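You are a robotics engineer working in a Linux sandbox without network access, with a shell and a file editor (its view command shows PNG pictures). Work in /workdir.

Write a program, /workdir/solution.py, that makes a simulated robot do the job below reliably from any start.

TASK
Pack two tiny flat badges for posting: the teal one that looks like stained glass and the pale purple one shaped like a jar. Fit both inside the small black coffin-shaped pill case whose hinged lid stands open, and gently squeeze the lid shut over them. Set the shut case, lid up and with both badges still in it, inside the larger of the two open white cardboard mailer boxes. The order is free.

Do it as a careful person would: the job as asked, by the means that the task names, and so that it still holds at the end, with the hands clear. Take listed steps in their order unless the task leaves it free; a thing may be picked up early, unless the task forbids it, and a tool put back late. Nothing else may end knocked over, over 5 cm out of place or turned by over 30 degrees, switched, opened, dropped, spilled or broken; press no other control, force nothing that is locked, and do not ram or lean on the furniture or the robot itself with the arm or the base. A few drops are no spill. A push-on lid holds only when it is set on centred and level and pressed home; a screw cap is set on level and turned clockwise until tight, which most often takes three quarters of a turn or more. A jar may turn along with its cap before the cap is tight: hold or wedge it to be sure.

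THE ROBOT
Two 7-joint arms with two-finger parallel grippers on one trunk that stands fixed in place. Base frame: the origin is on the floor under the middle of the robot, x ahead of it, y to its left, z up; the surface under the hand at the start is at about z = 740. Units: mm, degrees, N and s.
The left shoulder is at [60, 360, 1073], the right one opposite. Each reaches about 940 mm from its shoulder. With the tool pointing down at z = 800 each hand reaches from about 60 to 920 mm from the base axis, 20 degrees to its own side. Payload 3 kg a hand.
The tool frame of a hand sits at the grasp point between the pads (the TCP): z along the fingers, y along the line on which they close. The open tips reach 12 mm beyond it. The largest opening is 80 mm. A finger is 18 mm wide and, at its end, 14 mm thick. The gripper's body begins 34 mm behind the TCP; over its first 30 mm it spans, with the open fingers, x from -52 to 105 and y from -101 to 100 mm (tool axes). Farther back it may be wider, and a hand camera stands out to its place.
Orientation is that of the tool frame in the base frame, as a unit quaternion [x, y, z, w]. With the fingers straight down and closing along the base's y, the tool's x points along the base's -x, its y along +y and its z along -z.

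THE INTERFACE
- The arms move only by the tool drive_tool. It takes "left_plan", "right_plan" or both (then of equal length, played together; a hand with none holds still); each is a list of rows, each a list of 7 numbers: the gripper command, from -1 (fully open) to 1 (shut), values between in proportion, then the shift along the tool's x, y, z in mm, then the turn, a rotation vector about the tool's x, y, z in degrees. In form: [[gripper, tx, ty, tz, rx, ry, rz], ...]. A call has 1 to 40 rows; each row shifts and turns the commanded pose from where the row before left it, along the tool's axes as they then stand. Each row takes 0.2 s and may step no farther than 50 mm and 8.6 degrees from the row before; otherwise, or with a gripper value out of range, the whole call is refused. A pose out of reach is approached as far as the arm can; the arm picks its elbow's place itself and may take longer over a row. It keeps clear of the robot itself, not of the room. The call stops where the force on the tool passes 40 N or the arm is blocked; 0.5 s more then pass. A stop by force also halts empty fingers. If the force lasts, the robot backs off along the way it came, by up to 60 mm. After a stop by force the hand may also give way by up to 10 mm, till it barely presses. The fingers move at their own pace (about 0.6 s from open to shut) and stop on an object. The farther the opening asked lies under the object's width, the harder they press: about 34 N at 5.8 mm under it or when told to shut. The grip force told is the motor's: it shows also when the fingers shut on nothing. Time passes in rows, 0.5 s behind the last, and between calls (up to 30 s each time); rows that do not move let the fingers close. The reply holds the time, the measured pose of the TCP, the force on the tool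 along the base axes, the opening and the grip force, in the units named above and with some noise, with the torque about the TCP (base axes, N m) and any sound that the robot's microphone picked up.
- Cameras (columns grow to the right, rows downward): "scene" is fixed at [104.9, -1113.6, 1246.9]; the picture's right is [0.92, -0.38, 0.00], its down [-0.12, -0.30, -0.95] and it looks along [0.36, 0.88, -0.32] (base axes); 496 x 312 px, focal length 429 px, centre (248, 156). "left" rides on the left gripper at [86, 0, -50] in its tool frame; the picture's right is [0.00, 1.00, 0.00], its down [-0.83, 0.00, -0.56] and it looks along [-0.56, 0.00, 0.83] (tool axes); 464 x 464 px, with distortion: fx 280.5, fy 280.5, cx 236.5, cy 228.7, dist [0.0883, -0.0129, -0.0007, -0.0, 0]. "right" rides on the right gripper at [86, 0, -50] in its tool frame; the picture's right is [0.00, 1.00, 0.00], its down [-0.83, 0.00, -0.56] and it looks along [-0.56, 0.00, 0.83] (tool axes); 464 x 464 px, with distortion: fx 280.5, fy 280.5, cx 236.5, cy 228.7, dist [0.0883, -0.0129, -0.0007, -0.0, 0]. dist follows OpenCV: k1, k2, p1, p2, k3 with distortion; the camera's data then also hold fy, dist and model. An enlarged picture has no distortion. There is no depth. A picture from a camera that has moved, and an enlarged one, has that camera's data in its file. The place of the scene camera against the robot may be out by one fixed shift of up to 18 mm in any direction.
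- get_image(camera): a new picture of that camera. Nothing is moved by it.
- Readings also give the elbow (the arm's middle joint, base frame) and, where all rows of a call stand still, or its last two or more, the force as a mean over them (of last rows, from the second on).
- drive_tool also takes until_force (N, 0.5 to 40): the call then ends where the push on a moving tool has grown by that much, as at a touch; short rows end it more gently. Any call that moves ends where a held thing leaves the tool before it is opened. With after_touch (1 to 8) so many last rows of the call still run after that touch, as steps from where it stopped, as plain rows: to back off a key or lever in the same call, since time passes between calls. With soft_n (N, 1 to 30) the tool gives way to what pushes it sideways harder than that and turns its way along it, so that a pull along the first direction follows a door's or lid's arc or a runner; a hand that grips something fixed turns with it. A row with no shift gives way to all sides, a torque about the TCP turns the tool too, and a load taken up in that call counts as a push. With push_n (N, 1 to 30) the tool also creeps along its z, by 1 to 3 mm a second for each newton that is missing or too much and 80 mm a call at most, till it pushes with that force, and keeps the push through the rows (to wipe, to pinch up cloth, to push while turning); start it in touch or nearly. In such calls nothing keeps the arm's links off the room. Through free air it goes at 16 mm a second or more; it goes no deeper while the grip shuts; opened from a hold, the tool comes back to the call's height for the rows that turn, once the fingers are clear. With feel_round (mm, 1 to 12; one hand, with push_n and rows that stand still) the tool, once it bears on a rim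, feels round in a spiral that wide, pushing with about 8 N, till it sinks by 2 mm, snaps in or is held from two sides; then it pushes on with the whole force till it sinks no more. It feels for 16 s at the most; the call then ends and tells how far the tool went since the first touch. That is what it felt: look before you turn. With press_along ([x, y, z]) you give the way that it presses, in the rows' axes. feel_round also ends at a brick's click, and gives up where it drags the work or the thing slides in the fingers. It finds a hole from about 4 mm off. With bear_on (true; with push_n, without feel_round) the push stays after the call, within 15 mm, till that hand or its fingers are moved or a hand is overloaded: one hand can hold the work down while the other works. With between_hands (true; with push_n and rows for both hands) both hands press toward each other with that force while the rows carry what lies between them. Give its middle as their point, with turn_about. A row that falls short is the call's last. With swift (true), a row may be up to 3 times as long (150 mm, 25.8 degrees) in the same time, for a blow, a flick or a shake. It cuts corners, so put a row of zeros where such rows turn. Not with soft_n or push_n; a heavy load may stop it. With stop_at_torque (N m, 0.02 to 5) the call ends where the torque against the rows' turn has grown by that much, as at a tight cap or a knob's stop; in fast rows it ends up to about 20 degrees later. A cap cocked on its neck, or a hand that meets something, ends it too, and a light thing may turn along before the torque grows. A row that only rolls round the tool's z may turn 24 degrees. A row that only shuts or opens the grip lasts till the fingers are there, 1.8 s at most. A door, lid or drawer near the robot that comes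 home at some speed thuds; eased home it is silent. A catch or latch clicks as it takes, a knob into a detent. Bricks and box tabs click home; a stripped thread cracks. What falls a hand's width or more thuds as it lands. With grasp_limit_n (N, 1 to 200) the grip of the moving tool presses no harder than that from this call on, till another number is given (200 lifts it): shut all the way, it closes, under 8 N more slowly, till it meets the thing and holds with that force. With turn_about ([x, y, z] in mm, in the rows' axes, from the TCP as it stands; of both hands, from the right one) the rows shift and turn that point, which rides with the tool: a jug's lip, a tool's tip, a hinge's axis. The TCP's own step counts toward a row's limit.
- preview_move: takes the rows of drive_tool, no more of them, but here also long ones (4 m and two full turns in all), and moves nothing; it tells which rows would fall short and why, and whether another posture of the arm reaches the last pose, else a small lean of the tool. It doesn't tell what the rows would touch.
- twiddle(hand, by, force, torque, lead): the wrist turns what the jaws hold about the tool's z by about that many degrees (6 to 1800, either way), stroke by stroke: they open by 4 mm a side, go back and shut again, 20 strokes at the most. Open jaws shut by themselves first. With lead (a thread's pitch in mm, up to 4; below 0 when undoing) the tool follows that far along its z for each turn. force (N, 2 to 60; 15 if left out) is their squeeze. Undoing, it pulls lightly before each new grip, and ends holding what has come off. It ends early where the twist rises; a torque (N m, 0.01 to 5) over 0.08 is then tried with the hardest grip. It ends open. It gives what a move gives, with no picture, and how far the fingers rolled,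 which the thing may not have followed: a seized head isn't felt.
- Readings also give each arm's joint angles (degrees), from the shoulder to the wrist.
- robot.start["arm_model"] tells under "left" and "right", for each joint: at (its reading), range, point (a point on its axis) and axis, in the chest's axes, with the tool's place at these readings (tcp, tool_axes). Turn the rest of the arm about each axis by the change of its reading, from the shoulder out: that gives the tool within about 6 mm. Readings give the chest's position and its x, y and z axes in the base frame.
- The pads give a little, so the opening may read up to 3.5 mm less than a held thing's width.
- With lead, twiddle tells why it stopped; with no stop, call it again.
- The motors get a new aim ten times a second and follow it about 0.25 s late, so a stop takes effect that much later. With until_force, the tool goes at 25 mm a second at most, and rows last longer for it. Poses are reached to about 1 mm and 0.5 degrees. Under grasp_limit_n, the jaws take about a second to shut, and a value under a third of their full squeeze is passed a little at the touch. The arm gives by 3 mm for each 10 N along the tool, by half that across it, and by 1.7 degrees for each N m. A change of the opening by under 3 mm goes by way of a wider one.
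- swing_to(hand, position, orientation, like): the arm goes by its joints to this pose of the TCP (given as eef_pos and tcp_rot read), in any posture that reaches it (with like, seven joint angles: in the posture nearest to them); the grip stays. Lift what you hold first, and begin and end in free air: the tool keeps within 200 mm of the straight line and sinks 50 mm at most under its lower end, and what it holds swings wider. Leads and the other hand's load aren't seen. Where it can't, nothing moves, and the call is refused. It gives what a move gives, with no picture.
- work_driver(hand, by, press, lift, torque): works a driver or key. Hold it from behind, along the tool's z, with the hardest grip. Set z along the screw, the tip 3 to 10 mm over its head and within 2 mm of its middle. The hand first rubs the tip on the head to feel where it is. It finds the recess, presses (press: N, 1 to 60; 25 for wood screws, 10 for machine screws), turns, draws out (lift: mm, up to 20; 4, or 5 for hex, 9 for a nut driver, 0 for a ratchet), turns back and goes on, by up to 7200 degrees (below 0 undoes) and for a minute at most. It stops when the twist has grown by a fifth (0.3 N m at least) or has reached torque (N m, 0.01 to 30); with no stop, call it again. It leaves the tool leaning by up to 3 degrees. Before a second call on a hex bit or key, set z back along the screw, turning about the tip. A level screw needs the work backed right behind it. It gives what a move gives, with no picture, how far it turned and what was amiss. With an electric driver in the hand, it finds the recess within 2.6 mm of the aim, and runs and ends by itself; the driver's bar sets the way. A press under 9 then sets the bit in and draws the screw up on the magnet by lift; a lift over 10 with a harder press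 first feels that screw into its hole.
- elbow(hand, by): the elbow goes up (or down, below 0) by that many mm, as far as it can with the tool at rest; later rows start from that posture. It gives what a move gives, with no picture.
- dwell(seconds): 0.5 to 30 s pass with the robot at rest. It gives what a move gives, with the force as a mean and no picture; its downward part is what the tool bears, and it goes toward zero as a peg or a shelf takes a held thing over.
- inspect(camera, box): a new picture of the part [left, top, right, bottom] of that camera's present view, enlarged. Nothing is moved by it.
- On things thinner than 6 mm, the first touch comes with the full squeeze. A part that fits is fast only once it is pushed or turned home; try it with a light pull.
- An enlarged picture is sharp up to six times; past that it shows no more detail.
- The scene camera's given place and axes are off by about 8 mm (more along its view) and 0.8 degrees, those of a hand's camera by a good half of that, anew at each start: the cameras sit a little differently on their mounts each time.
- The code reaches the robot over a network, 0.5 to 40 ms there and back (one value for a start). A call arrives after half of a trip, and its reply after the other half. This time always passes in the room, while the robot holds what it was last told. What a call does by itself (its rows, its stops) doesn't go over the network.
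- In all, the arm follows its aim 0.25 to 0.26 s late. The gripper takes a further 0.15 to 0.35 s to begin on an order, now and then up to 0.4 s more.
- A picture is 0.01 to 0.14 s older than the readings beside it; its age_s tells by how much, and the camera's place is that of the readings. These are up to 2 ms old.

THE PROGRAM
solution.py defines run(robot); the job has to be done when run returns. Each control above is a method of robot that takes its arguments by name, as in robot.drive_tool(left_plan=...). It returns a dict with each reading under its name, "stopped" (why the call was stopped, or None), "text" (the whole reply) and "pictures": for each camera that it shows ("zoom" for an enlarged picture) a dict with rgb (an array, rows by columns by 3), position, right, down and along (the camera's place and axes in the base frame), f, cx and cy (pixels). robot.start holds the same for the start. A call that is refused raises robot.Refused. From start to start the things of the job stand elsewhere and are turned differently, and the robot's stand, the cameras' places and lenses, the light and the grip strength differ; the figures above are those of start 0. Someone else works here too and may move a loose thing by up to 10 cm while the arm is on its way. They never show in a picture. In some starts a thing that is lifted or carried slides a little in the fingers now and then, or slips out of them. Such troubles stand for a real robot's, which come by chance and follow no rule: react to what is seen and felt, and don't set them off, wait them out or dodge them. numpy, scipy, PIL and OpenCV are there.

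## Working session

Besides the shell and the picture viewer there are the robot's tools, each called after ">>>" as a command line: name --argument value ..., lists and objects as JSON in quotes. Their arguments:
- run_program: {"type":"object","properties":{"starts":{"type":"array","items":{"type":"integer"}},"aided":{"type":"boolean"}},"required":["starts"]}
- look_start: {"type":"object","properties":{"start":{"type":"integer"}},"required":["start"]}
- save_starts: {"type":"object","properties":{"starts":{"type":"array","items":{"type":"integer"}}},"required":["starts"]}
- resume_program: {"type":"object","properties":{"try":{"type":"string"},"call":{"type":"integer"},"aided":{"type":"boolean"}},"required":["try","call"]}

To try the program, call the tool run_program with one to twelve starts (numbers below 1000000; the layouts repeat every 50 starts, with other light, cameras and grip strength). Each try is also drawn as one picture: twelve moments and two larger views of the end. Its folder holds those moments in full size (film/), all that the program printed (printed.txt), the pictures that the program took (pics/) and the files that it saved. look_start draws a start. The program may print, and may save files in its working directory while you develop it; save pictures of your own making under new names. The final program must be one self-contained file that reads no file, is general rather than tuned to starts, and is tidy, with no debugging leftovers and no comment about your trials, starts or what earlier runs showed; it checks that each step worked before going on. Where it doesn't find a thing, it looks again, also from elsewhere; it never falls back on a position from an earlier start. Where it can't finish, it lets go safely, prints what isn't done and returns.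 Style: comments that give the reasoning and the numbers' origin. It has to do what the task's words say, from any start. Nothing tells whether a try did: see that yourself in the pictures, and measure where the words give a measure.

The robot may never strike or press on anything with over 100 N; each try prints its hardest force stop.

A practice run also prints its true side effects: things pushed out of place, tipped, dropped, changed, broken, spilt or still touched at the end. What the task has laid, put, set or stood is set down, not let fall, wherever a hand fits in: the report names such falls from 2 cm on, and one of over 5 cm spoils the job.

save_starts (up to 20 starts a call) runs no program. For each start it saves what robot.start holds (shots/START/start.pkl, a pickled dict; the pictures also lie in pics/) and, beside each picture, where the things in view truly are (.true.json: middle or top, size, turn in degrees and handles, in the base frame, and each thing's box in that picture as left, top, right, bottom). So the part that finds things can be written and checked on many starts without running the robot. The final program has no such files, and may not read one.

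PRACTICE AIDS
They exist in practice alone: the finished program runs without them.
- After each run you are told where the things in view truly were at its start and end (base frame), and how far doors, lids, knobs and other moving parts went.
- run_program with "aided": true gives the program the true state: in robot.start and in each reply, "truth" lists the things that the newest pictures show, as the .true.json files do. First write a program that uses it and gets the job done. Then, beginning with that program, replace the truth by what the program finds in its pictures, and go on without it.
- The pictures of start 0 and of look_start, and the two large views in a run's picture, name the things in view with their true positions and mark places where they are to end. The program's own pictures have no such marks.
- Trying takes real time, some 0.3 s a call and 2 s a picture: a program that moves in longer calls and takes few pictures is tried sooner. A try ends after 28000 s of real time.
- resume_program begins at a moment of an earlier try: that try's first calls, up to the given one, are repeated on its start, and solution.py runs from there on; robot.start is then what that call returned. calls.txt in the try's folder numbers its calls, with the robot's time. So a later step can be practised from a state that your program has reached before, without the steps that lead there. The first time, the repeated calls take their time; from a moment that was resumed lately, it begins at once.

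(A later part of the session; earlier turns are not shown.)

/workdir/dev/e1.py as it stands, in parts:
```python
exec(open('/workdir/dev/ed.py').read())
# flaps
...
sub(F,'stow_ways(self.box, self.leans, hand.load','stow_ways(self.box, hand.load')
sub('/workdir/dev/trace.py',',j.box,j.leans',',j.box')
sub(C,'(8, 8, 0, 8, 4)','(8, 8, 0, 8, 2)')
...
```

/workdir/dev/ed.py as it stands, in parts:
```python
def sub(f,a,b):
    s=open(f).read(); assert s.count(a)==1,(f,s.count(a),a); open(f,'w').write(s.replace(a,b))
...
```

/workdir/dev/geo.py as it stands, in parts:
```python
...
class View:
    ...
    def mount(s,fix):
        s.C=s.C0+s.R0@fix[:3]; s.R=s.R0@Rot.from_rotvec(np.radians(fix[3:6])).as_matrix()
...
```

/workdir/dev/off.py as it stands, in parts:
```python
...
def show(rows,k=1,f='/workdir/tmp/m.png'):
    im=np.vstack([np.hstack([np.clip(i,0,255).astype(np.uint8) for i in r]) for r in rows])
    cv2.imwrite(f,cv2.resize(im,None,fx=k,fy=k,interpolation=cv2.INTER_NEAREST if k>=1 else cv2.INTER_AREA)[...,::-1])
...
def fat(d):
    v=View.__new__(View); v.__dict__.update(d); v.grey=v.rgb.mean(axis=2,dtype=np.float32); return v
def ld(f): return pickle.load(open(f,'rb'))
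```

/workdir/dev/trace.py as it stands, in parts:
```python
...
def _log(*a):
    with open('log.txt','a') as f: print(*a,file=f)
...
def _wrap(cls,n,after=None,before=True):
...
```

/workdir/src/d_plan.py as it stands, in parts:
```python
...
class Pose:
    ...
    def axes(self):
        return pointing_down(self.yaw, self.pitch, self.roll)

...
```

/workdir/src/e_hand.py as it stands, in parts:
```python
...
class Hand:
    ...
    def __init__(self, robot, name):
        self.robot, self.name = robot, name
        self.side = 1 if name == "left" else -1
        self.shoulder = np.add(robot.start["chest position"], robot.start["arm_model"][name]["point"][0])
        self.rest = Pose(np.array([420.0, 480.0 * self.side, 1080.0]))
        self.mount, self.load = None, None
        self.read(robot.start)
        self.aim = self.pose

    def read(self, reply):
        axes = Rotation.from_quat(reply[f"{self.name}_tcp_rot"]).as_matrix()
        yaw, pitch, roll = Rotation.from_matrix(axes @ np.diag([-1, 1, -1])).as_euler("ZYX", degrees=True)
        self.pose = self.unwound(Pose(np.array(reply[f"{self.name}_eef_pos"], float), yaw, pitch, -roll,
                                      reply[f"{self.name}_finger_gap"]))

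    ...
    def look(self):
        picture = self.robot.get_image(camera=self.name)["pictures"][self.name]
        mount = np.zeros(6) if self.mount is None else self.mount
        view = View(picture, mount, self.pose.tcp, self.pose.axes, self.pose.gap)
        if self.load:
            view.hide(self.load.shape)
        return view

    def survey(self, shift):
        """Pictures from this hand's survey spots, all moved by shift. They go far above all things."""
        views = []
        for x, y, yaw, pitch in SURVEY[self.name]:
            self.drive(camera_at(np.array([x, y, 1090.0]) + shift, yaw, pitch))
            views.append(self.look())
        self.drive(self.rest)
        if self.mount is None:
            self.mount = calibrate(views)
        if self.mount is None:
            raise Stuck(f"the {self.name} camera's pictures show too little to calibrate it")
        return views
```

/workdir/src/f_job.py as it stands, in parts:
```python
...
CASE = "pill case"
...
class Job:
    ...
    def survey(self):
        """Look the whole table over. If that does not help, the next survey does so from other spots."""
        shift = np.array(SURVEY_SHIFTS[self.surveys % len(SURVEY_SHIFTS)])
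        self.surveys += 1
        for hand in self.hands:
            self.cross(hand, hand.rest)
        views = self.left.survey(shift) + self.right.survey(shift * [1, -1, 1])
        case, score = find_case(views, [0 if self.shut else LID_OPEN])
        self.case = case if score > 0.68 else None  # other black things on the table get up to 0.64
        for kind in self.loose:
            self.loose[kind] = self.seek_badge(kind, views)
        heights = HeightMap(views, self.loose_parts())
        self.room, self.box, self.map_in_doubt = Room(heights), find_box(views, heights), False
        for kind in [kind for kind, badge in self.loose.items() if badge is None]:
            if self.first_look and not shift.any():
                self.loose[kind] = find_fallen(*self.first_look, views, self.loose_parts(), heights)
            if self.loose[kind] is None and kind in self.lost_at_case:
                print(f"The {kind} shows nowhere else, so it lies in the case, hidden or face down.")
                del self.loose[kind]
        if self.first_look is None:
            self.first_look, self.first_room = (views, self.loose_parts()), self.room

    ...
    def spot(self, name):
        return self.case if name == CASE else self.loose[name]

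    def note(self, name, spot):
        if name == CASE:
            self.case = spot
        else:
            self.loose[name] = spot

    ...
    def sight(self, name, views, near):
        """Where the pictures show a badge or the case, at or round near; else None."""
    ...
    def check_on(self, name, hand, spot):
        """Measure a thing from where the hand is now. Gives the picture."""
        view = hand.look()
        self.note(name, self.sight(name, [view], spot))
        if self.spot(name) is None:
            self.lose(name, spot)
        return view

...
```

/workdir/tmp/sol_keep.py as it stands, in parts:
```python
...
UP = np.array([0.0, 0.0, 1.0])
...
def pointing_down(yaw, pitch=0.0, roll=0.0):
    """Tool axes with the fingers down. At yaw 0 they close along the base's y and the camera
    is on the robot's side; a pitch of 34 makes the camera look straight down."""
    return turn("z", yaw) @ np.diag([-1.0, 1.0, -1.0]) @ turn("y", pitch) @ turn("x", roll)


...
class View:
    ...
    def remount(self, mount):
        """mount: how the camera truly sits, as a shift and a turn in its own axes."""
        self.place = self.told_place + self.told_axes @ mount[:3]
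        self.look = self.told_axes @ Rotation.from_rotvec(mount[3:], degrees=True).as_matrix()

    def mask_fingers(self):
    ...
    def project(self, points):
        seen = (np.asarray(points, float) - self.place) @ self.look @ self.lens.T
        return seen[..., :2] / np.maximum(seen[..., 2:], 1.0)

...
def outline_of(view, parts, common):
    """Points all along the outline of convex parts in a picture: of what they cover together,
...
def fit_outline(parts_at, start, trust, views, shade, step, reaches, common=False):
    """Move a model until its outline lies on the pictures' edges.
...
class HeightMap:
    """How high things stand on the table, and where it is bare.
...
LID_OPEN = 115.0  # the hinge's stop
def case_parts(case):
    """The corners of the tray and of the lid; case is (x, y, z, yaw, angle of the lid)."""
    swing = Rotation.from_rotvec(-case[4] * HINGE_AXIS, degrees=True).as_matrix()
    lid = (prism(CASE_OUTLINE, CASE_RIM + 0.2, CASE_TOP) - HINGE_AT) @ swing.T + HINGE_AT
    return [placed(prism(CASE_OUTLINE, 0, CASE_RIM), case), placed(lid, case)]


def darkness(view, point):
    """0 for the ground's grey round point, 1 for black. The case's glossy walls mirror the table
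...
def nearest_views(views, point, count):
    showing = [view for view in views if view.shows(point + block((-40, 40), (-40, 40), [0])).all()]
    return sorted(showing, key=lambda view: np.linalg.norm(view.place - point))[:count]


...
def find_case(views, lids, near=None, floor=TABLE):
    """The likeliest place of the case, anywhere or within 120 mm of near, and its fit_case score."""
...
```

```bash
cd /workdir; cat dev/off.py dev/a5.py dev/trace.py dev/lg.sh mk.sh; ls runs/027_start211; cat runs/027_start211/log.txt | head -70
```

```text
import sys,pickle,time,glob,os,warnings,types
warnings.simplefilter('ignore')
exec(''.join(open(f).read() for f in sorted(glob.glob('/workdir/src/*.py'))))
np.set_printoptions(suppress=True,precision=2,linewidth=200)
CT=np.array([[0,1,0],[-.8265,0,-.5629],[-.5629,0,.8265]]).T
def mk(r,mount=np.zeros(6),gap=80):
    p=list(r['pictures'].values())[0]
    R=Rotation.from_matrix(np.column_stack([p['right'],p['down'],p['along']])@CT.T).as_matrix()
    return View(p,mount,p['position']-R@CAMERA_AT,R,gap)
def views(run):
    d=pickle.load(open(f'/workdir/runs/{run}/survey.pkl','rb')); V=[]
    for h in ('left','right'):
        v=[mk(r) for r in d[h]]; d[h+'mount']=calibrate(v); V+=v
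    return V,d
def tr(d,name):
    for r in d['left']+d['right']:
        for e in r['truth']:
            if e['name']==name: return e
def hands():
    r=types.SimpleNamespace(start=pickle.load(open('/workdir/shots/3/start.pkl','rb')))
    return Hand(r,'left'),Hand(r,'right')
def col(a,lo,hi):
    m=np.isnan(a); o=cv2.applyColorMap(np.clip(np.nan_to_num((a-lo)/(hi-lo))*255,0,255).astype(np.uint8),cv2.COLORMAP_TURBO)[...,::-1].copy(); o[m]=0; return o
def mapim(m):
    im=col(m.top,735,880); im[m.bare]=90; return im[::-1,::-1]
def show(rows,k=1,f='/workdir/tmp/m.png'):
    im=np.vstack([np.hstack([np.clip(i,0,255).astype(np.uint8) for i in r]) for r in rows])
    cv2.imwrite(f,cv2.resize(im,None,fx=k,fy=k,interpolation=cv2.INTER_NEAREST if k>=1 else cv2.INTER_AREA)[...,::-1])
def draw(v,parts,common=False,im=None,c=(255,255,0)):
    im=v.rgb.copy() if im is None else im
    mix,n=outline_of(v,parts,common)
    for u in v.project(mix@np.vstack(parts)):
        if 0<=u[0]<im.shape[1]-1 and 0<=u[1]<im.shape[0]-1: im[int(round(u[1])),int(round(u[0]))]=c
    return im
def fat(d):
    v=View.__new__(View); v.__dict__.update(d); v.grey=v.rgb.mean(axis=2,dtype=np.float32); return v
def ld(f): return pickle.load(open(f,'rb'))
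exec(open('/workdir/dev/off.py').read())
import collections
R=collections.defaultdict(list)
for f in sorted(sum([glob.glob(f'runs/{p}*/*_sight.pkl') for p in sys.argv[1:]],[])):
    name,vs,near,r,t=ld(f)
    if name!=CASE or r is None or not t or len(vs)>1 or np.hypot(*(r[:2]-t[0][:2]))>15: continue
    v=fat(vs[0]); tilt=np.degrees(np.arccos(-v.axes[2,2]))
    e=(r[:2]-t[0][:2])@turn('z',r[3])[:2,:2]; en=(near[:2]-t[0][:2])@turn('z',r[3])[:2,:2]
    R[(round(tilt/12),r[4])].append(np.r_[e,wrapped(r[3]-t[1]+6.6),en])
    if tilt>18 and r[4]>0: print(f[5:25],e.round(1),en.round(1),round(wrapped(r[3]-t[1]+6.6),1),round(fit_case([v],r,(1.5,))[1],2))
for k,a in R.items(): a=np.array(a); print(k,len(a),np.median(a,0),a.std(0),np.abs(a-np.median(a,0)).max(0))


# ======== development trace (not part of the program)
import pickle as _pk, time as _tm
np.set_printoptions(suppress=True,precision=1,linewidth=220)
_T={}; _N=[0]
def _log(*a):
    with open('log.txt','a') as f: print(*a,file=f)
class _Spy:
    def __init__(s,r): s.r=r; s.start=r.start
    def __getattr__(s,n):
        f=getattr(s.r,n)
        def g(**k):
            r=f(**k); _N[0]+=1
            for e in (r.get('truth') or []): _T[e['name']]=e
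            if n=='drive_tool':
                h='left' if 'left_plan' in k else 'right'; ex=[l for l in r['text'].split('\n') if not l.startswith(("left_","right_","chest","time","stops so","left joints","right joints"))]
                ex=[l[:22]+'..touch' if 'as much as was asked' in l else l for l in ex]
                with open('moves.txt','a') as o: print(_N[0],r['time_s'],h[0],len(k[h+'_plan']),r[h+'_eef_pos'],r[h+'_finger_gap'],r[h+'_grasp_force'],r[h+'_ft_force'],*ex,file=o)
                if ex: _log('     ',_N[0],r[h+'_eef_pos'],r[h+'_finger_gap'],*ex)
            return r
        return g
def _tr(name):
    e=_T.get({CASE:'hinged pill case',TEAL:'stained glass badge',JAR:'skull jar badge'}[name])
    return e and (e['centre'],e['yaw'],e.get('tilt'),name==CASE and _T.get('pill case lid',{}).get('now')) or ''
def _wrap(cls,n,after=None,before=True):
    f=getattr(cls,n) if cls else globals()[n]
    def g(*a,**k):
        if before: _log(f'#{_N[0]}',n,*[getattr(x,'name',x) for x in a[1:] if isinstance(x,(str,Hand))])
        try: r=f(*a,**k)
        except Stuck as e:
            if before: _log('   !!',e)
            raise
        if after: after(r,*a,**k)
        return r
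    setattr(cls,n,g) if cls else globals().__setitem__(n,g)
def _save(tag,*x): _pk.dump(x,open(f'{_N[0]:03d}_{tag}.pkl','wb'))
def _slim(v):
    d=dict(v.__dict__); d.pop('grey'); return d
for _n in 'look_round slide_case nudge_badge pick_badge lay_badge squeeze_lid lift_case stow_case put_down'.split(): _wrap(Job,_n)
_wrap(None,'holds_case',lambda r,b,v:(_log('   in box',r,_tr(CASE)),_save('inbox',_slim(v),b)),False)
_wrap(Job,'survey',lambda r,j:_log('  ',j.case,j.loose,j.box))
def _sg(r,j,name,views,near):
    _log(f'   {_N[0]} sight',name,r,'' if r is None or name!=CASE else round(fit_case(views,r,(1.5,))[1],2),_tr(name)); _save('sight',name,[_slim(v) for v in views],near,r,_tr(name))
_wrap(Job,'sight',_sg,False)
_wrap(Job,'choose',lambda r,j,name,ways,spot,*a:_log('   way',r[0].name,r[1].poses[0].yaw,r[1].poses[0].pitch,r[1].poses[0].roll,r[1].poses[0].gap,round(j.room_for(name,spot[2]).clearance(*r[1].at(spot)))),False)
_wrap(None,'plan_drag',lambda r,*a:_log('   drag',r and (r[0].name,r[1].poses[0].yaw,r[1].poses[0].pitch,r[1].poses[0].roll,r[1].poses[0].gap,r[2])),False)
_wrap(None,'plan_nudge',lambda r,*a:_log('   nudge',r and (r[0].name,r[1].poses[0].yaw,r[1].poses[0].pitch,r[1].drawback,r[2])),False)
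_wrap(Job,'home_in',lambda r,j,name,h,ways,w:ways is BADGE_WAYS and _log('   way',w.poses[0].yaw,w.poses[0].pitch,w.poses[0].gap),False)
_wrap(None,'lies_in',lambda r,*a:_log('   lies_in',r,_tr(a[1])),False)
_wrap(None,'fit_box',lambda r,v,*a:len(v)==1 and (_log(f'   {_N[0]} box',r),_save('box',_slim(v[0]),a[0])),False)
_wrap(Load,'slid',lambda r,l,v:(_log('   slid',r),_save('slid',_slim(l.picture),_slim(v),l.shape)),False)
_wrap(Hand,'grip',lambda r,h,*a:_log('   grip',h.pose.tcp,h.pose.gap),False)
_wrap(None,'find_fallen',lambda r,*a:_log('   fallen',r),False)
_hm=HeightMap.__init__
def _h(s,views,loose):
    _hm(s,views,loose); _save('map',s.top,s.bare); _save('survey',[_slim(v) for v in views],loose)
HeightMap.__init__=_h
_run=run
def run(robot): _run(_Spy(robot))
# compact log: sh dev/lg.sh RUN [from] [to]
grep -v "^ *[0-9]* \[.*stops so far: [0-9]*, the hardest at [0-9]* N$" /workdir/runs/$1/log.txt | sed 's/array//g; s/np.float64//g; s/  */ /g; s/\.0\b//g; s/, False)/)/; s/stops so far: [0-9]*, the hardest at [0-9]* N//' | cut -c1-170 | sed -n "${2:-1},${3:-400}p"
cd /workdir; if [ "$1" = final ]; then cat src/*.py > solution.py; else cat src/*.py dev/trace.py > solution.py; fi; python -c "import solution" && wc -l solution.py
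048_map.pkl
048_survey.pkl
051_sight.pkl
061_sight.pkl
064_sight.pkl
075_sight.pkl
086_sight.pkl
089_sight.pkl
091_slid.pkl
101_sight.pkl
104_sight.pkl
115_sight.pkl
118_sight.pkl
121_sight.pkl
124_sight.pkl
127_sight.pkl
129_slid.pkl
135_sight.pkl
138_sight.pkl
149_sight.pkl
151_slid.pkl
157_sight.pkl
162_sight.pkl
177_sight.pkl
182_sight.pkl
193_box.pkl
193_slid.pkl
195_box.pkl
195_slid.pkl
202_inbox.pkl
calls.txt
film
film.png
log.txt
moves.txt
pics
printed.txt
solution.py
#0 survey
   [608.4  83.7 740.  342.4 115. ] {'teal badge': array([ 309.5, -339.3,  740. ,   50.8]), 'jar badge': array([ 337.8, -182. ,  740. ,   -6.4])} [ 701.3 -210.8  761.4   47.9]
   drag None
   drag None
   drag ('right', 150, 0, 0, 80, (array([588.4,  79.7, 740. , 342.4, 115. ]), array([568.4,  75.7, 740. , 342.4, 115. ])))
#48 slide_case right
   51 sight pill case [606.3  84.3 740.  341.2 115. ] 0.63 ([610.0, 83.0, 748.0], -11.0, 0, 115.0)
   61 sight pill case [573.8  84.7 740.  361.7 115. ] 0.66 ([577.0, 84.0, 748.0], 10.0, 0, 115.0)
#61 pick_badge teal badge right
   64 sight teal badge [ 312.8 -339.3  740.    50.8]  ([312.0, -340.0, 741.0], -115.0, 0, False)
   way 0 0 38
      68 [312.9, -339.5, 752.4] 37.6 stopped in row 12 (rig..touch
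   grip [ 312.9 -339.5  752.4] 18.6
#72 lay_badge right
   way right 180 0.0 0.0 26 30
   75 sight pill case [573.1  80.8 740.  362.3 115. ] 0.56 ([577.0, 84.0, 748.0], 10.0, 0, 115.0)
   !! the pill case is no longer under the hand
#77 look_round pill case
   86 sight pill case [576.5  83.4 740.  363.  115. ] 0.8 ([577.0, 84.0, 748.0], 10.0, 0, 115.0)
#86 lay_badge right
   way right 180 0.0 0.0 26 27
   89 sight pill case [573.2  80.7 740.  362.3 115. ] 0.56 ([577.0, 84.0, 748.0], 10.0, 0, 115.0)
   slid -0.5
      92 [572.4, 85.5, 767.8] 18.6 stopped in row 6 (righ..touch
   !! the right hand met something at [572.  86. 768.]
#92 put_down right
      97 [336.8, -339.7, 752.5] 18.6 stopped in row 16 (rig..touch
   101 sight teal badge [ 336.6 -340.2  740.    50.8]  ([336.0, -341.0, 741.0], -117.0, 0, False)
#101 pick_badge teal badge right
   104 sight teal badge [ 336.8 -339.9  740.    50.8]  ([336.0, -341.0, 741.0], -117.0, 0, False)
   way 0 0 38
      108 [337.4, -339.8, 752.2] 37.7 stopped in row 11 (rig..touch
   grip [ 337.4 -339.8  752.2] 18.6
#112 lay_badge right
   way right 0 0.0 0.0 26 27
   115 sight pill case [578.2  81.4 740.  361.5 115. ] 0.76 ([577.0, 84.0, 748.0], 9.0, 0, 115.0)
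   !! the pill case is not where it was
#115 lay_badge right
   way right 180 0.0 0.0 26 25
   118 sight pill case [572.5  81.  740.  361.9 115. ] 0.53 ([577.0, 84.0, 748.0], 9.0, 0, 115.0)
   !! the pill case is not where it was
#118 lay_badge right
   way right 0 0.0 0.0 26 27
   121 sight pill case [578.7  81.1 740.  361.2 115. ] 0.76 ([577.0, 84.0, 748.0], 9.0, 0, 115.0)
   !! the pill case is not where it was
#121 lay_badge right
   way right 180 0.0 0.0 26 22
   124 sight pill case [572.9  81.  740.  361.7 115. ] 0.62 ([577.0, 84.0, 748.0], 9.0, 0, 115.0)
   !! the pill case is not where it was
#124 lay_badge right
   way right 0 0.0 0.0 26 27
   127 sight pill case [577.7  81.9 740.  361.7 115. ] 0.78 ([577.0, 84.0, 748.0], 9.0, 0, 115.0)
   slid -0.5
      131 [577.0, 86.7, 755.2] 18.6 stopped in row 25 (rig..touch
   135 sight pill case [577.5  85.4 740.  362.  115. ] 0.76 ([576.0, 84.0, 748.0], 9.0, 0, 115.0)
   lies_in True ([576.0, 87.0, 744.0], -168.0, 0, False)
#135 pick_badge jar badge right
   138 sight jar badge [ 338.8 -182.4  740.    -6.4]  ([338.0, -182.0, 741.0], -177.0, 0, False)
   way 0 0 38
      142 [338.8, -183.0, 752.4] 37.6 stopped in row 14 (rig..touch
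   grip [ 338.8 -182.7  752.4] 15.7
#146 lay_badge right
   way right 0 0.0 0.0 26 30
   149 sight pill case [577.2  85.  740.  362.1 115. ] 0.85 ([576.0, 84.0, 748.0], 9.0, 0, 115.0)
   slid 0.0
      153 [576.5, 89.8, 758.4] 15.7 stopped in row 20 (rig..touch
   157 sight pill case [577.2  85.3 740.  362.1 115. ] 0.8 ([576.0, 84.0, 748.0], 9.0, 0, 115.0)
   lies_in True ([575.0, 90.0, 747.0], -159.0, 0, False)
#157 squeeze_lid
   way left -85 0 25 80 8
```

```bash
cd /workdir; cat > dev/c1.py <<'E'
exec(open('/workdir/dev/off.py').read())
rows=[]
row=[]
for n in ('061','089','127','135'):
    name,vs,near,r,t=ld(f'runs/027_start211/{n}_sight.pkl'); v=fat(vs[0])
    tru=np.r_[t[0][:2],740,t[1]-6.6,115]
    c=v.project(r[:3]+[0,0,15]).astype(int); 
    k=3
    im=cv2.resize(np.clip((v.rgb/255.)**0.6*255,0,255).astype(np.uint8),None,fx=k,fy=k,interpolation=cv2.INTER_CUBIC)
    for sp,cl in ((r,(255,255,0)),(tru,(0,255,0))):
        parts=case_parts(sp); mix,_=outline_of(v,parts,False)
        for u in v.project(mix@np.vstack(parts)): cv2.circle(im,tuple(np.rint(u*k+1).astype(int)),1,cl,-1)
    row.append(im[max(0,(c[1]-80)*k):(c[1]+80)*k,(c[0]-115)*k:(c[0]+115)*k])
    print(n,v.place,v.told_place,v.told_axes.T@(v.place-v.told_place))
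show([row[:2],row[2:]])
E
python dev/c1.py
```

```text
061 [598.79 -20.96 897.67] [593.3 -10.3 889. ] [  3.09  -4.73 -13.67]
089 [673.29  90.02 891.21] [661.5  92.4 882.6] [  3.09  -4.73 -13.67]
127 [473.59  85.64 891.32] [485.3  82.9 882.7] [  3.09  -4.73 -13.67]
135 [478.49  86.94 890.82] [490.2  84.2 882.2] [  3.09  -4.73 -13.67]
```

View /workdir/tmp/m.png

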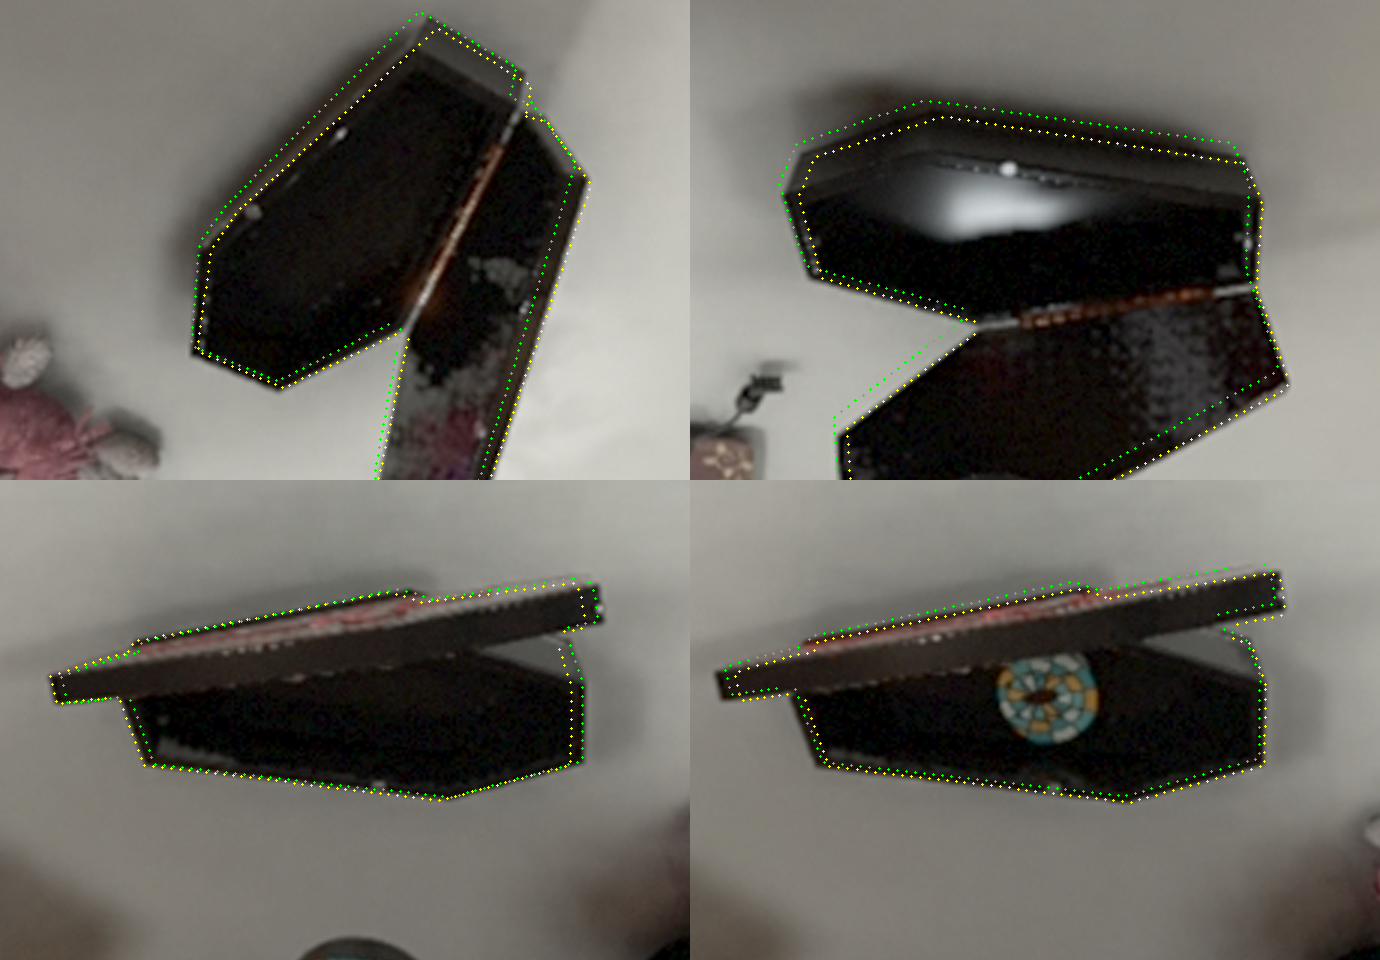

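```bash
cd /workdir; cat > dev/c2.py <<'E'
exec(open('/workdir/dev/off.py').read())
import collections
for run in sorted(sum([glob.glob(f'runs/{p}*') for p in sys.argv[1:]],[])):
    out=collections.defaultdict(list)
    for f in sorted(glob.glob(run+'/*_sight.pkl')):
        name,vs,near,r,t=ld(f)
        if name!=CASE or r is None or len(vs)>1: continue
        v=fat(vs[0]); m=tuple((v.told_axes.T@(v.place-v.told_place)).round(1))
        c,s=fit_outline(case_parts,r,(8,8,8,8,0),[v],lambda view:darkness(view,r),0.1,(5,4,2.5,1.5))
        out[m].append((round(c[2]-740,1),round(s,2)))
    sv=sorted(glob.glob(run+'/*_survey.pkl'))
    zs=[]
    if sv:
        vs,loose=ld(sv[0]); vs=[fat(v) for v in vs]
    for m,a in out.items(): a=np.array(a); print(run[5:],np.array(m),'dz med',np.median(a[:,0]).round(1),'|',*a[:,0])
E
python dev/c2.py 027 025 023 022
```

```text
023_start103 [-0.5  3.1 -1.6] dz med 0.2 | 1.1 0.2 0.3 0.2
023_start103 [-4.4  0.2 -0.4] dz med 0.6 | 0.8 0.6 -2.1 1.3 -2.8
023_start105 [-3.4 -2.2  7.7] dz med 0.6 | 0.5 0.9 0.6 0.9 -3.9
023_start105 [ 0.   6.5 -4.7] dz med -0.6 | -0.6 0.3 -0.5 -1.2
023_start122 [ 1.2 -2.9  6.9] dz med -0.7 | -0.5 -4.0 -1.0 -0.7 -0.6 -0.7 -0.5 -2.5 -3.9 0.4
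023_start122 [-1.5  0.8  5.2] dz med -0.6 | -0.5 -0.7
023_start135 [ 4.8 -1.6 -6.2] dz med 1.9 | 1.9 1.9 1.7 2.1
023_start135 [-0.6 -0.4  0.1] dz med 0.4 | 0.3 0.4 0.6 0.5
025_start150 [0.4 5.5 0.1] dz med 1.8 | 2.1 1.9 1.7 1.8 1.7 1.8 -3.1
025_start150 [-3.5  3.1  2.3] dz med -0.2 | -0.0 -0.5
025_start151 [ 3.9 -2.7 -3.7] dz med 2.0 | 1.9 2.0 1.9 2.0 2.5
025_start151 [ 0.8  3.  -4.3] dz med -2.0 | -0.5 -3.6
025_start152 [  2.6  -2.2 -12.1] dz med 4.5 | 4.5 4.6 4.5 4.7 4.6 3.9 4.4
025_start154 [-1.5  2.   1.5] dz med 1.0 | 1.0 1.3 0.9 1.2 0.9 0.8 1.6
025_start154 [-1.5  2.5 -2.5] dz med -4.0 | -0.4 -7.7
025_start156 [-1.6 -2.4 -8.2] dz med 2.5 | 2.5 2.5 2.5 2.4 0.9 2.6 1.2
025_start157 [1.3 4.1 1.8] dz med 1.3 | 1.1 1.3 1.4 1.5 1.2 1.6 1.5 1.3 1.2 1.1 1.3 1.7 1.5 1.1
025_start158 [-2.4  1.6  4.4] dz med -1.4 | -1.2 -2.5 -1.5 -1.4 -1.4 -1.3 -1.4 -1.5 -1.3 -1.2 -1.6 -0.8 -1.6
025_start158 [1.  4.6 8.5] dz med 1.9 | 2.1 1.9 -2.4
025_start159 [ 4.2  6.1 -0.8] dz med -0.4 | -1.5 -0.3 0.1 -0.4 0.2 -7.7
025_start159 [ 0.9 -0.5  1.6] dz med 0.9 | 0.9 0.9 0.9 0.9 -5.1
025_start160 [ 2.9 -3.7  8.5] dz med 0.7 | 0.0 -0.4 0.8 0.8 1.0 1.0 0.7 0.7 -0.9 -3.6 -4.2
025_start160 [ 1.4 -2.  -2.9] dz med 2.1 | 2.0 2.2
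025_start161 [-2.6  2.4  2. ] dz med 0.5 | 0.7 0.5 0.2 0.2 0.2 0.5 1.1
025_start161 [-1.4  4.2 -6.2] dz med -1.2 | -0.4 -2.1
027_start162 [ 3.8 -3.8 -4.7] dz med 0.4 | 0.5 0.4 0.4 0.9
027_start162 [ 9.8 -0.9 -2.9] dz med 1.5 | 1.5 1.7 1.5 1.5 0.5 -7.4 1.1
027_start163 [ 0.9 -2.6 -4.4] dz med 1.6 | 0.6 1.7 1.8 1.6 1.5 1.5 1.7 1.6 2.1
027_start163 [-0.6  0.7 -4.1] dz med -0.3 | -0.2 -0.4
027_start164 [-3.   4.9 -6.7] dz med 2.2 | 2.3 2.4 2.2 2.1 2.0 2.2 0.8
027_start165 [ 0.8 -2.1  1.9] dz med 0.3 | 0.7 0.3 0.6 0.5 0.0 -0.6 -9.6
027_start166 [0.3 2.1 3.3] dz med 2.0 | 2.5 2.3 1.2 1.5 2.4 2.3 2.0 2.2 1.8 2.1 1.4 1.5 -4.5
027_start166 [-0.3 -1.1  2.4] dz med 0.6 | 0.6
027_start167 [-1.2 -2.3 -1.5] dz med -0.2 | -0.0 -0.7 -0.3 -0.1 0.6 -0.5
027_start167 [ 0.3 -7.3  5.4] dz med -0.7 | -0.6 -0.7 -0.9 -0.8 -0.7 -0.9 0.0
027_start168 [3.9 0.5 1.5] dz med 0.8 | 0.9 1.0 1.0 0.7 0.8 -5.1
027_start168 [ 3.4 -1.7  2.2] dz med -0.3 | -0.8 0.2
027_start169 [ 2.1  4.  -3.8] dz med 1.4 | 1.5 1.4 0.9 1.4 1.4 0.9 1.6 1.1
027_start169 [0.1 0.5 5.4] dz med 1.1 | 0.9 1.3
027_start170 [-5.6 -3.6  0.6] dz med -1.1 | -1.1 -1.1 -1.0 -0.9 -0.7 -0.8 -1.2 -1.4 -1.2 -1.5 -1.3 -1.1 -1.1
027_start170 [ 2.7 -4.3  7.4] dz med 0.4 | 0.3 0.5
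027_start211 [  3.1  -4.7 -13.7] dz med 4.1 | 4.7 5.0 4.3 4.1 4.1 4.1 4.5 3.5 3.6 3.8 4.0 4.0 5.2
027_start211 [-1.5  2.7 -3.4] dz med -0.3 | -0.3 -0.3
```

```bash
cd /workdir; cat > dev/c3.py <<'E'
exec(open('/workdir/dev/off.py').read())
import collections
for run in sorted(sum([glob.glob(f'runs/{p}*') for p in sys.argv[1:]],[])):
    out=collections.defaultdict(list)
    key=lambda v:tuple((v.told_axes.T@(v.place-v.told_place)).round(1))
    for f in sorted(glob.glob(run+'/*_sight.pkl')):
        name,vs,near,r,t=ld(f)
        if name!=CASE or r is None or len(vs)>1 or r[4]==0: continue
        v=fat(vs[0])
        c,s=fit_outline(case_parts,r,(8,8,8,8,0),[v],lambda view:darkness(view,r),0.1,(5,4,2.5,1.5))
        out[key(v)].append(c[2]-740)
    sv=sorted(glob.glob(run+'/*_survey.pkl'))
    if not sv: continue
    vs,loose=ld(sv[0]); vs=[fat(v) for v in vs]
    case,_=find_case(vs,[115.])
    G=collections.defaultdict(list)
    for v in vs: G[key(v)].append(v)
    for m,g in G.items():
        txt=''
        for n in (4,8):
            close=nearest_views(g,case[:3],n)
            if len(close)>1:
                c,s=fit_outline(case_parts,case,(8,8,8,8,0),close,lambda view:darkness(view,case),0.1,(4,2.5,1.5)); txt+=f' n={len(close)} dz={c[2]-740:.1f} s={s:.2f} '
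        print(run[5:],np.array(m),'close',np.median(out[m]).round(1) if out[m] else '-',txt)
E
python dev/c3.py 027 025 023
```

```text
023_start103 [-0.5  3.1 -1.6] close 0.3  n=4 dz=0.1 s=0.82  n=8 dz=0.1 s=0.84 
023_start103 [-4.4  0.2 -0.4] close 0.6  n=3 dz=1.1 s=0.95  n=3 dz=1.1 s=0.95 
023_start105 [ 0.   6.5 -4.7] close -0.5  n=4 dz=-0.8 s=0.95  n=8 dz=-0.8 s=0.92 
023_start105 [-3.4 -2.2  7.7] close 0.8  n=2 dz=-2.0 s=0.93  n=2 dz=-2.0 s=0.93 
023_start122 [-1.5  0.8  5.2] close -0.6  n=4 dz=-1.4 s=0.90  n=8 dz=-1.5 s=0.86 
023_start122 [ 1.2 -2.9  6.9] close -0.7  n=3 dz=-0.8 s=0.99  n=3 dz=-0.8 s=0.99 
023_start135 [-0.6 -0.4  0.1] close 0.4  n=4 dz=1.1 s=0.79  n=8 dz=0.4 s=0.79 
023_start135 [ 4.8 -1.6 -6.2] close 1.9  n=3 dz=1.0 s=0.93  n=3 dz=1.0 s=0.93 
025_start150 [-3.5  3.1  2.3] close -0.0  n=4 dz=-1.4 s=0.79  n=8 dz=-1.5 s=0.82 
025_start150 [0.4 5.5 0.1] close 1.8  n=2 dz=0.6 s=0.78  n=2 dz=0.6 s=0.78 
025_start151 [ 0.8  3.  -4.3] close -0.5  n=4 dz=-0.7 s=0.87  n=7 dz=-1.0 s=0.84 
025_start151 [ 3.9 -2.7 -3.7] close 2.0  n=3 dz=1.4 s=0.88  n=3 dz=1.4 s=0.88 
025_start152 [-2.2 -4.4 -2.2] close -  n=4 dz=-0.8 s=0.83  n=8 dz=-0.9 s=0.87 
025_start152 [  2.6  -2.2 -12.1] close 4.6  n=3 dz=5.5 s=0.95  n=3 dz=5.5 s=0.95 
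025_start154 [-1.5  2.5 -2.5] close -0.4  n=4 dz=-0.8 s=0.82  n=8 dz=-0.9 s=0.82 
025_start154 [-1.5  2.   1.5] close 1.0 
025_start156 [ 4.4  2.1 -2.2] close -  n=4 dz=0.1 s=0.75  n=6 dz=-0.6 s=0.81 
025_start156 [-1.6 -2.4 -8.2] close 2.5 
025_start157 [-7.4  1.9  8.7] close -  n=4 dz=-0.8 s=0.99  n=8 dz=-1.1 s=0.98 
025_start157 [1.3 4.1 1.8] close 1.3  n=3 dz=0.0 s=0.95  n=3 dz=0.0 s=0.95 
025_start158 [-2.4  1.6  4.4] close -1.4  n=4 dz=-1.8 s=0.88  n=8 dz=-1.8 s=0.87 
025_start158 [1.  4.6 8.5] close 2.0  n=2 dz=1.6 s=0.84  n=2 dz=1.6 s=0.84 
025_start159 [ 4.2  6.1 -0.8] close -0.3  n=4 dz=-0.7 s=0.89  n=8 dz=-1.1 s=0.89 
025_start159 [ 0.9 -0.5  1.6] close 0.9  n=2 dz=0.5 s=0.91  n=2 dz=0.5 s=0.91 
025_start160 [ 1.4 -2.  -2.9] close 2.1  n=4 dz=1.4 s=0.85  n=8 dz=1.1 s=0.86 
025_start160 [ 2.9 -3.7  8.5] close 0.7  n=4 dz=0.2 s=0.93  n=4 dz=0.2 s=0.93 
025_start161 [-1.4  4.2 -6.2] close -0.4  n=4 dz=-0.4 s=0.77  n=8 dz=-0.7 s=0.81 
025_start161 [-2.6  2.4  2. ] close 0.4  n=4 dz=0.1 s=0.92  n=4 dz=0.1 s=0.92 
027_start162 [ 3.8 -3.8 -4.7] close 0.5  n=4 dz=-0.5 s=0.88  n=8 dz=-0.3 s=0.88 
027_start162 [ 9.8 -0.9 -2.9] close 1.5  n=2 dz=1.0 s=0.82  n=2 dz=1.0 s=0.82 
027_start163 [-0.6  0.7 -4.1] close -0.2  n=4 dz=-0.7 s=0.85  n=8 dz=-1.1 s=0.84 
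027_start163 [ 0.9 -2.6 -4.4] close 1.6  n=4 dz=1.5 s=0.92  n=4 dz=1.5 s=0.92 
027_start164 [-1.4 -1.6 -5.5] close -  n=4 dz=1.5 s=0.98  n=8 dz=1.1 s=0.97 
027_start164 [-3.   4.9 -6.7] close 2.2  n=4 dz=1.3 s=0.93  n=4 dz=1.3 s=0.93 
027_start165 [ 1.   0.8 -1.7] close -  n=4 dz=0.8 s=0.91  n=8 dz=0.5 s=0.94 
027_start165 [ 0.8 -2.1  1.9] close 0.5  n=3 dz=-1.2 s=0.89  n=3 dz=-1.2 s=0.89 
027_start166 [-0.3 -1.1  2.4] close 0.6  n=4 dz=0.4 s=0.93  n=8 dz=-0.0 s=0.87 
027_start166 [0.3 2.1 3.3] close 2.1  n=3 dz=1.4 s=0.96  n=3 dz=1.4 s=0.96 
027_start167 [-1.2 -2.3 -1.5] close -0.1  n=4 dz=-0.7 s=0.83  n=8 dz=-1.2 s=0.88 
027_start167 [ 0.3 -7.3  5.4] close -0.7  n=3 dz=-0.9 s=0.92  n=3 dz=-0.9 s=0.92 
027_start168 [ 3.4 -1.7  2.2] close -0.8  n=4 dz=-0.6 s=0.78  n=8 dz=-0.8 s=0.79 
027_start168 [3.9 0.5 1.5] close 0.9  n=3 dz=0.1 s=0.90  n=3 dz=0.1 s=0.90 
027_start169 [0.1 0.5 5.4] close 1.1  n=4 dz=1.0 s=0.77  n=8 dz=0.9 s=0.82 
027_start169 [ 2.1  4.  -3.8] close 1.4  n=2 dz=0.2 s=0.86  n=2 dz=0.2 s=0.86 
027_start170 [ 2.7 -4.3  7.4] close 0.3  n=4 dz=-0.3 s=0.79  n=8 dz=-0.8 s=0.83 
027_start170 [-5.6 -3.6  0.6] close -1.1  n=4 dz=-1.9 s=0.86  n=4 dz=-1.9 s=0.86 
027_start211 [-1.5  2.7 -3.4] close -0.3  n=4 dz=-0.0 s=0.74  n=8 dz=-0.4 s=0.80 
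027_start211 [  3.1  -4.7 -13.7] close 4.1  n=3 dz=3.4 s=0.95  n=3 dz=3.4 s=0.95 
```

```bash
cd /workdir; cat > dev/c4.py <<'E'
exec(open('/workdir/dev/off.py').read())
import collections
A=[]
for run in sorted(sum([glob.glob(f'runs/{p}*') for p in sys.argv[1:]],[])):
    out=collections.defaultdict(list)
    key=lambda v:tuple((v.told_axes.T@(v.place-v.told_place)).round(1))
    for f in sorted(glob.glob(run+'/*_sight.pkl')):
        name,vs,near,r,t=ld(f)
        if name!=CASE or len(vs)>1 or near[4]==0: continue
        v=fat(vs[0])
        c,s=fit_outline(case_parts,near,(8,8,8,8,0),[v],lambda view:darkness(view,near),0.1,(5,4,2.5,1.5))
        out[key(v)].append((c[2]-740,s,np.hypot(*(near[:2]-t[0][:2])) if t else -1,f))
    for m,a in out.items():
        med=np.median([x[0] for x in a if x[1]>0.7] or [0])
        for x in a:
            A.append((x[0]-med,x[1]))
            if abs(x[0]-med)>1 or x[1]<0.75: print(x[3][5:25],round(x[0],1),round(med,1),'s',round(x[1],2),'guess off',round(x[2],1))
A=np.array(A); print(len(A),np.percentile(A[:,1],[5,10,25,50,75]))
E
python dev/c4.py 027 025 023 022 021
```

```text
023_start103/167_sig -2.1 0.6 s 0.77 guess off 2.2
023_start105/117_sig 0.6 0.7 s 0.71 guess off 1.2
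023_start105/077_sig -0.6 -0.1 s 0.57 guess off 1.2
023_start105/085_sig 0.3 -0.1 s 0.73 guess off 0.8
023_start122/061_sig -4.1 -0.7 s 0.69 guess off 8.8
023_start122/147_sig -2.5 -0.7 s 0.87 guess off 1.8
025_start150/051_sig 2.1 1.8 s 0.72 guess off 0.1
025_start150/061_sig 1.9 1.8 s 0.74 guess off 2.3
025_start150/075_sig 7.7 1.8 s 0.6 guess off 2.6
025_start150/083_sig 1.8 1.8 s 0.73 guess off 1.6
025_start150/113_sig 1.7 1.8 s 0.71 guess off 2.9
025_start150/121_sig 1.8 1.8 s 0.74 guess off 2.5
025_start151/062_sig 1.9 2.0 s 0.69 guess off 0.9
025_start151/070_sig 2.0 2.0 s 0.74 guess off 3.6
025_start151/084_sig 1.9 2.0 s 0.71 guess off 2.7
025_start151/092_sig 2.0 2.0 s 0.73 guess off 2.8
025_start154/051_sig 1.0 0.9 s 0.6 guess off 0.6
025_start156/095_sig 0.9 2.5 s 0.65 guess off 1.3
025_start157/061_sig 5.8 1.3 s 0.08 guess off 22.7
025_start157/100_sig -1.1 1.3 s 0.33 guess off 9.8
025_start158/065_sig -2.5 -1.4 s 0.85 guess off 2.1
025_start158/075_sig -2.6 -1.4 s 0.25 guess off 12.8
025_start158/078_sig -1.4 -1.4 s 0.7 guess off 2.3
025_start158/088_sig -1.4 -1.4 s 0.61 guess off 3.9
025_start158/128_sig -1.3 -1.4 s 0.68 guess off 1.0
025_start158/153_sig -1.4 -1.4 s 0.67 guess off 1.5
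025_start158/239_sig -1.3 -1.4 s 0.66 guess off 1.8
025_start158/275_sig -0.8 -1.4 s 0.65 guess off 2.2
025_start158/104_sig 2.1 0.0 s 0.58 guess off 1.3
025_start158/112_sig 1.9 0.0 s 0.57 guess off 1.8
025_start159/061_sig 3.3 -0.7 s 0.59 guess off 9.2
025_start159/178_sig 0.1 -0.7 s 0.66 guess off 1.7
025_start159/186_sig -0.5 -0.7 s 0.66 guess off 1.4
025_start160/051_sig 0.0 0.8 s 0.63 guess off 1.6
025_start160/061_sig -4.3 0.8 s 0.21 guess off 19.4
025_start160/152_sig -0.9 0.8 s 0.86 guess off 1.0
025_start161/078_sig 0.2 0.6 s 0.67 guess off 1.5
025_start161/086_sig 0.2 0.6 s 0.72 guess off 1.6
025_start161/100_sig 0.2 0.6 s 0.68 guess off 1.9
025_start161/108_sig 0.5 0.6 s 0.72 guess off 1.6
027_start162/061_sig -3.0 0.5 s 0.21 guess off 20.4
027_start162/146_sig 0.5 1.5 s 0.85 guess off 2.0
027_start163/061_sig -5.0 0.6 s 0.27 guess off 15.0
027_start163/064_sig 1.8 0.6 s 0.59 guess off 1.7
027_start163/074_sig 1.6 0.6 s 0.69 guess off 3.5
027_start163/088_sig 1.5 0.6 s 0.62 guess off 3.0
027_start163/096_sig 1.6 0.6 s 0.67 guess off 2.7
027_start163/123_sig 1.7 0.6 s 0.64 guess off 2.9
027_start163/131_sig 1.6 0.6 s 0.66 guess off 3.0
027_start166/061_sig 8.5 2.1 s 0.42 guess off 25.3
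027_start167/064_sig -0.3 -0.3 s 0.7 guess off 2.4
027_start167/074_sig 2.5 -0.3 s 0.17 guess off 11.5
027_start167/160_sig 0.6 -0.3 s 0.67 guess off 1.2
027_start167/090_sig -0.6 -0.8 s 0.68 guess off 0.9
027_start167/098_sig -0.7 -0.8 s 0.7 guess off 1.6
027_start167/114_sig -0.9 -0.8 s 0.72 guess off 1.5
027_start167/124_sig 3.7 -0.8 s 0.44 guess off 9.6
027_start167/138_sig -0.7 -0.8 s 0.67 guess off 1.3
027_start167/146_sig -0.8 -0.8 s 0.72 guess off 1.1
027_start169/154_sig 0.9 1.4 s 0.73 guess off 2.4
027_start169/103_sig 0.9 1.3 s 0.69 guess off 1.6
027_start169/111_sig 1.3 1.3 s 0.7 guess off 1.7
027_start170/061_sig -5.1 -0.9 s 0.24 guess off 22.5
027_start170/074_sig -4.8 -0.9 s 0.38 guess off 19.6
027_start170/090_sig -1.2 -0.9 s 0.68 guess off 2.4
027_start170/100_sig -1.4 -0.9 s 0.67 guess off 2.2
027_start170/128_sig -1.2 -0.9 s 0.64 guess off 0.1
027_start170/136_sig -1.5 -0.9 s 0.66 guess off 2.1
027_start170/179_sig -1.2 -0.9 s 0.63 guess off 1.0
027_start170/187_sig -1.1 -0.9 s 0.65 guess off 1.0
027_start211/075_sig 4.3 4.1 s 0.69 guess off 3.3
027_start211/089_sig 4.1 4.1 s 0.69 guess off 0.8
027_start211/118_sig 4.1 4.1 s 0.68 guess off 2.8
027_start211/124_sig 3.4 4.1 s 0.69 guess off 3.3
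204 [0.46 0.63 0.7  0.86 0.94]
```

```bash
cd /workdir; cp -r src tmp/src_ctx8a; cat dev/ed.py; cat > tmp/e.py <<'E'
exec(open('/workdir/dev/ed.py').read())
sub(A,'''        """mount: how the camera truly sits, as a shift and a turn in its own axes."""
        self.place = self.told_place + self.told_axes @ mount[:3]
        self.look = self.told_axes @ Rotation.from_rotvec(mount[3:], degrees=True).as_matrix()
''','''        """mount: how the camera truly sits, as a shift and a turn in its own axes. A camera's
        pictures share it, so that a later correction of the shift holds for all of them."""
        self.mount = mount
        self.look = self.told_axes @ Rotation.from_rotvec(mount[3:], degrees=True).as_matrix()

    @property
    def place(self):
        return self.told_place + self.told_axes @ self.mount[:3]
''')
sub(E,'''        self.mount, self.load = None, None
''','''        self.mount, self.load, self.levellings = None, None, 0
''')
sub(E,'''    def survey(self, shift):
''','''    def level(self, views, case):
        """The survey's pictures all look down, so they leave the camera's height open by up to
        5 mm. The open case, of known size and on the table, tells it; the mean of all looks counts."""
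        fit, support = fit_outline(case_parts, case, (8, 8, 8, 8, 0), views,
                                   lambda view: darkness(view, case), 0.1, (5, 4, 2.5, 1.5))
        if support > 0.66:
            self.levellings += 1
            up = views[0].told_axes.T @ views[0].axes @ pointing_down(0, 20).T @ UP  # at the survey's pitch
            self.mount[:3] += up * (case[2] - fit[2]) / self.levellings

    def survey(self, shift):
''')
sub(F,'''        views = self.left.survey(shift) + self.right.survey(shift * [1, -1, 1])
        case, score = find_case(views, [0 if self.shut else LID_OPEN])
        self.case = case if score > 0.68 else None  # other black things on the table get up to 0.64
''','''        looks = {hand: hand.survey(shift * [1, hand.side, 1]) for hand in (self.left, self.right)}
        views = looks[self.left] + looks[self.right]
        case, score = find_case(views, [0 if self.shut else LID_OPEN])
        self.case = case if score > 0.68 else None  # other black things on the table get up to 0.64
        for hand in looks if self.case is not None and not self.shut else ():
            if len(close := nearest_views(looks[hand], case[:3], 4)) > 1:
                hand.level(close, case)
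''')
sub(F,'''        view = hand.look()
        self.note(name, self.sight(name, [view], spot))
''','''        view = hand.look()
        if name == CASE and spot[4] == LID_OPEN:
            hand.level([view], spot)
        self.note(name, self.sight(name, [view], spot))
''')
E
python tmp/e.py
python - <<'E'
s=open('/workdir/dev/off.py').read()
s=s.replace("v.grey=v.rgb.mean(axis=2,dtype=np.float32); return v","v.grey=v.rgb.mean(axis=2,dtype=np.float32)\n    if 'mount' not in d: v.mount=np.r_[v.told_axes.T@(d['place']-v.told_place),0,0,0]\n    return v")
open('/workdir/dev/off.py','w').write(s)
s=open('/workdir/dev/trace.py').read()
s=s.replace("d=dict(v.__dict__); d.pop('grey'); return d","d=dict(v.__dict__); d.pop('grey'); d['mount']=d['mount'].copy(); return d")
s=s.replace("_hm=HeightMap.__init__","_wrap(Hand,'level',lambda r,h,v,c:_log('   level',h.name,h.levellings,h.mount[:3]),False)\n_hm=HeightMap.__init__")
open('/workdir/dev/trace.py','w').write(s)
E
sh mk.sh; cat dev/dry.sh
```

```text
def sub(f,a,b):
    s=open(f).read(); assert s.count(a)==1,(f,s.count(a),a); open(f,'w').write(s.replace(a,b))
def cut(f,a,b,new):
    s=open(f).read(); i=s.index(a); j=s.index(b,i) if b else len(s); open(f,'w').write(s[:i]+new+s[j:])
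A,B,C,D,E,F=['/workdir/src/'+n+'.py' for n in ('a_view','b_map','c_find','d_plan','e_hand','f_job')]
1819 solution.py
cd /workdir; (python dev/z1.py $1 0 $2 > tmp/a.txt & python dev/z1.py $1 1 $2 > tmp/b.txt; wait) 2>&1; cat tmp/a.txt tmp/b.txt | grep -v "not in the start" | sort -n | sed 's/  */ /g; s/\. / /g'
```

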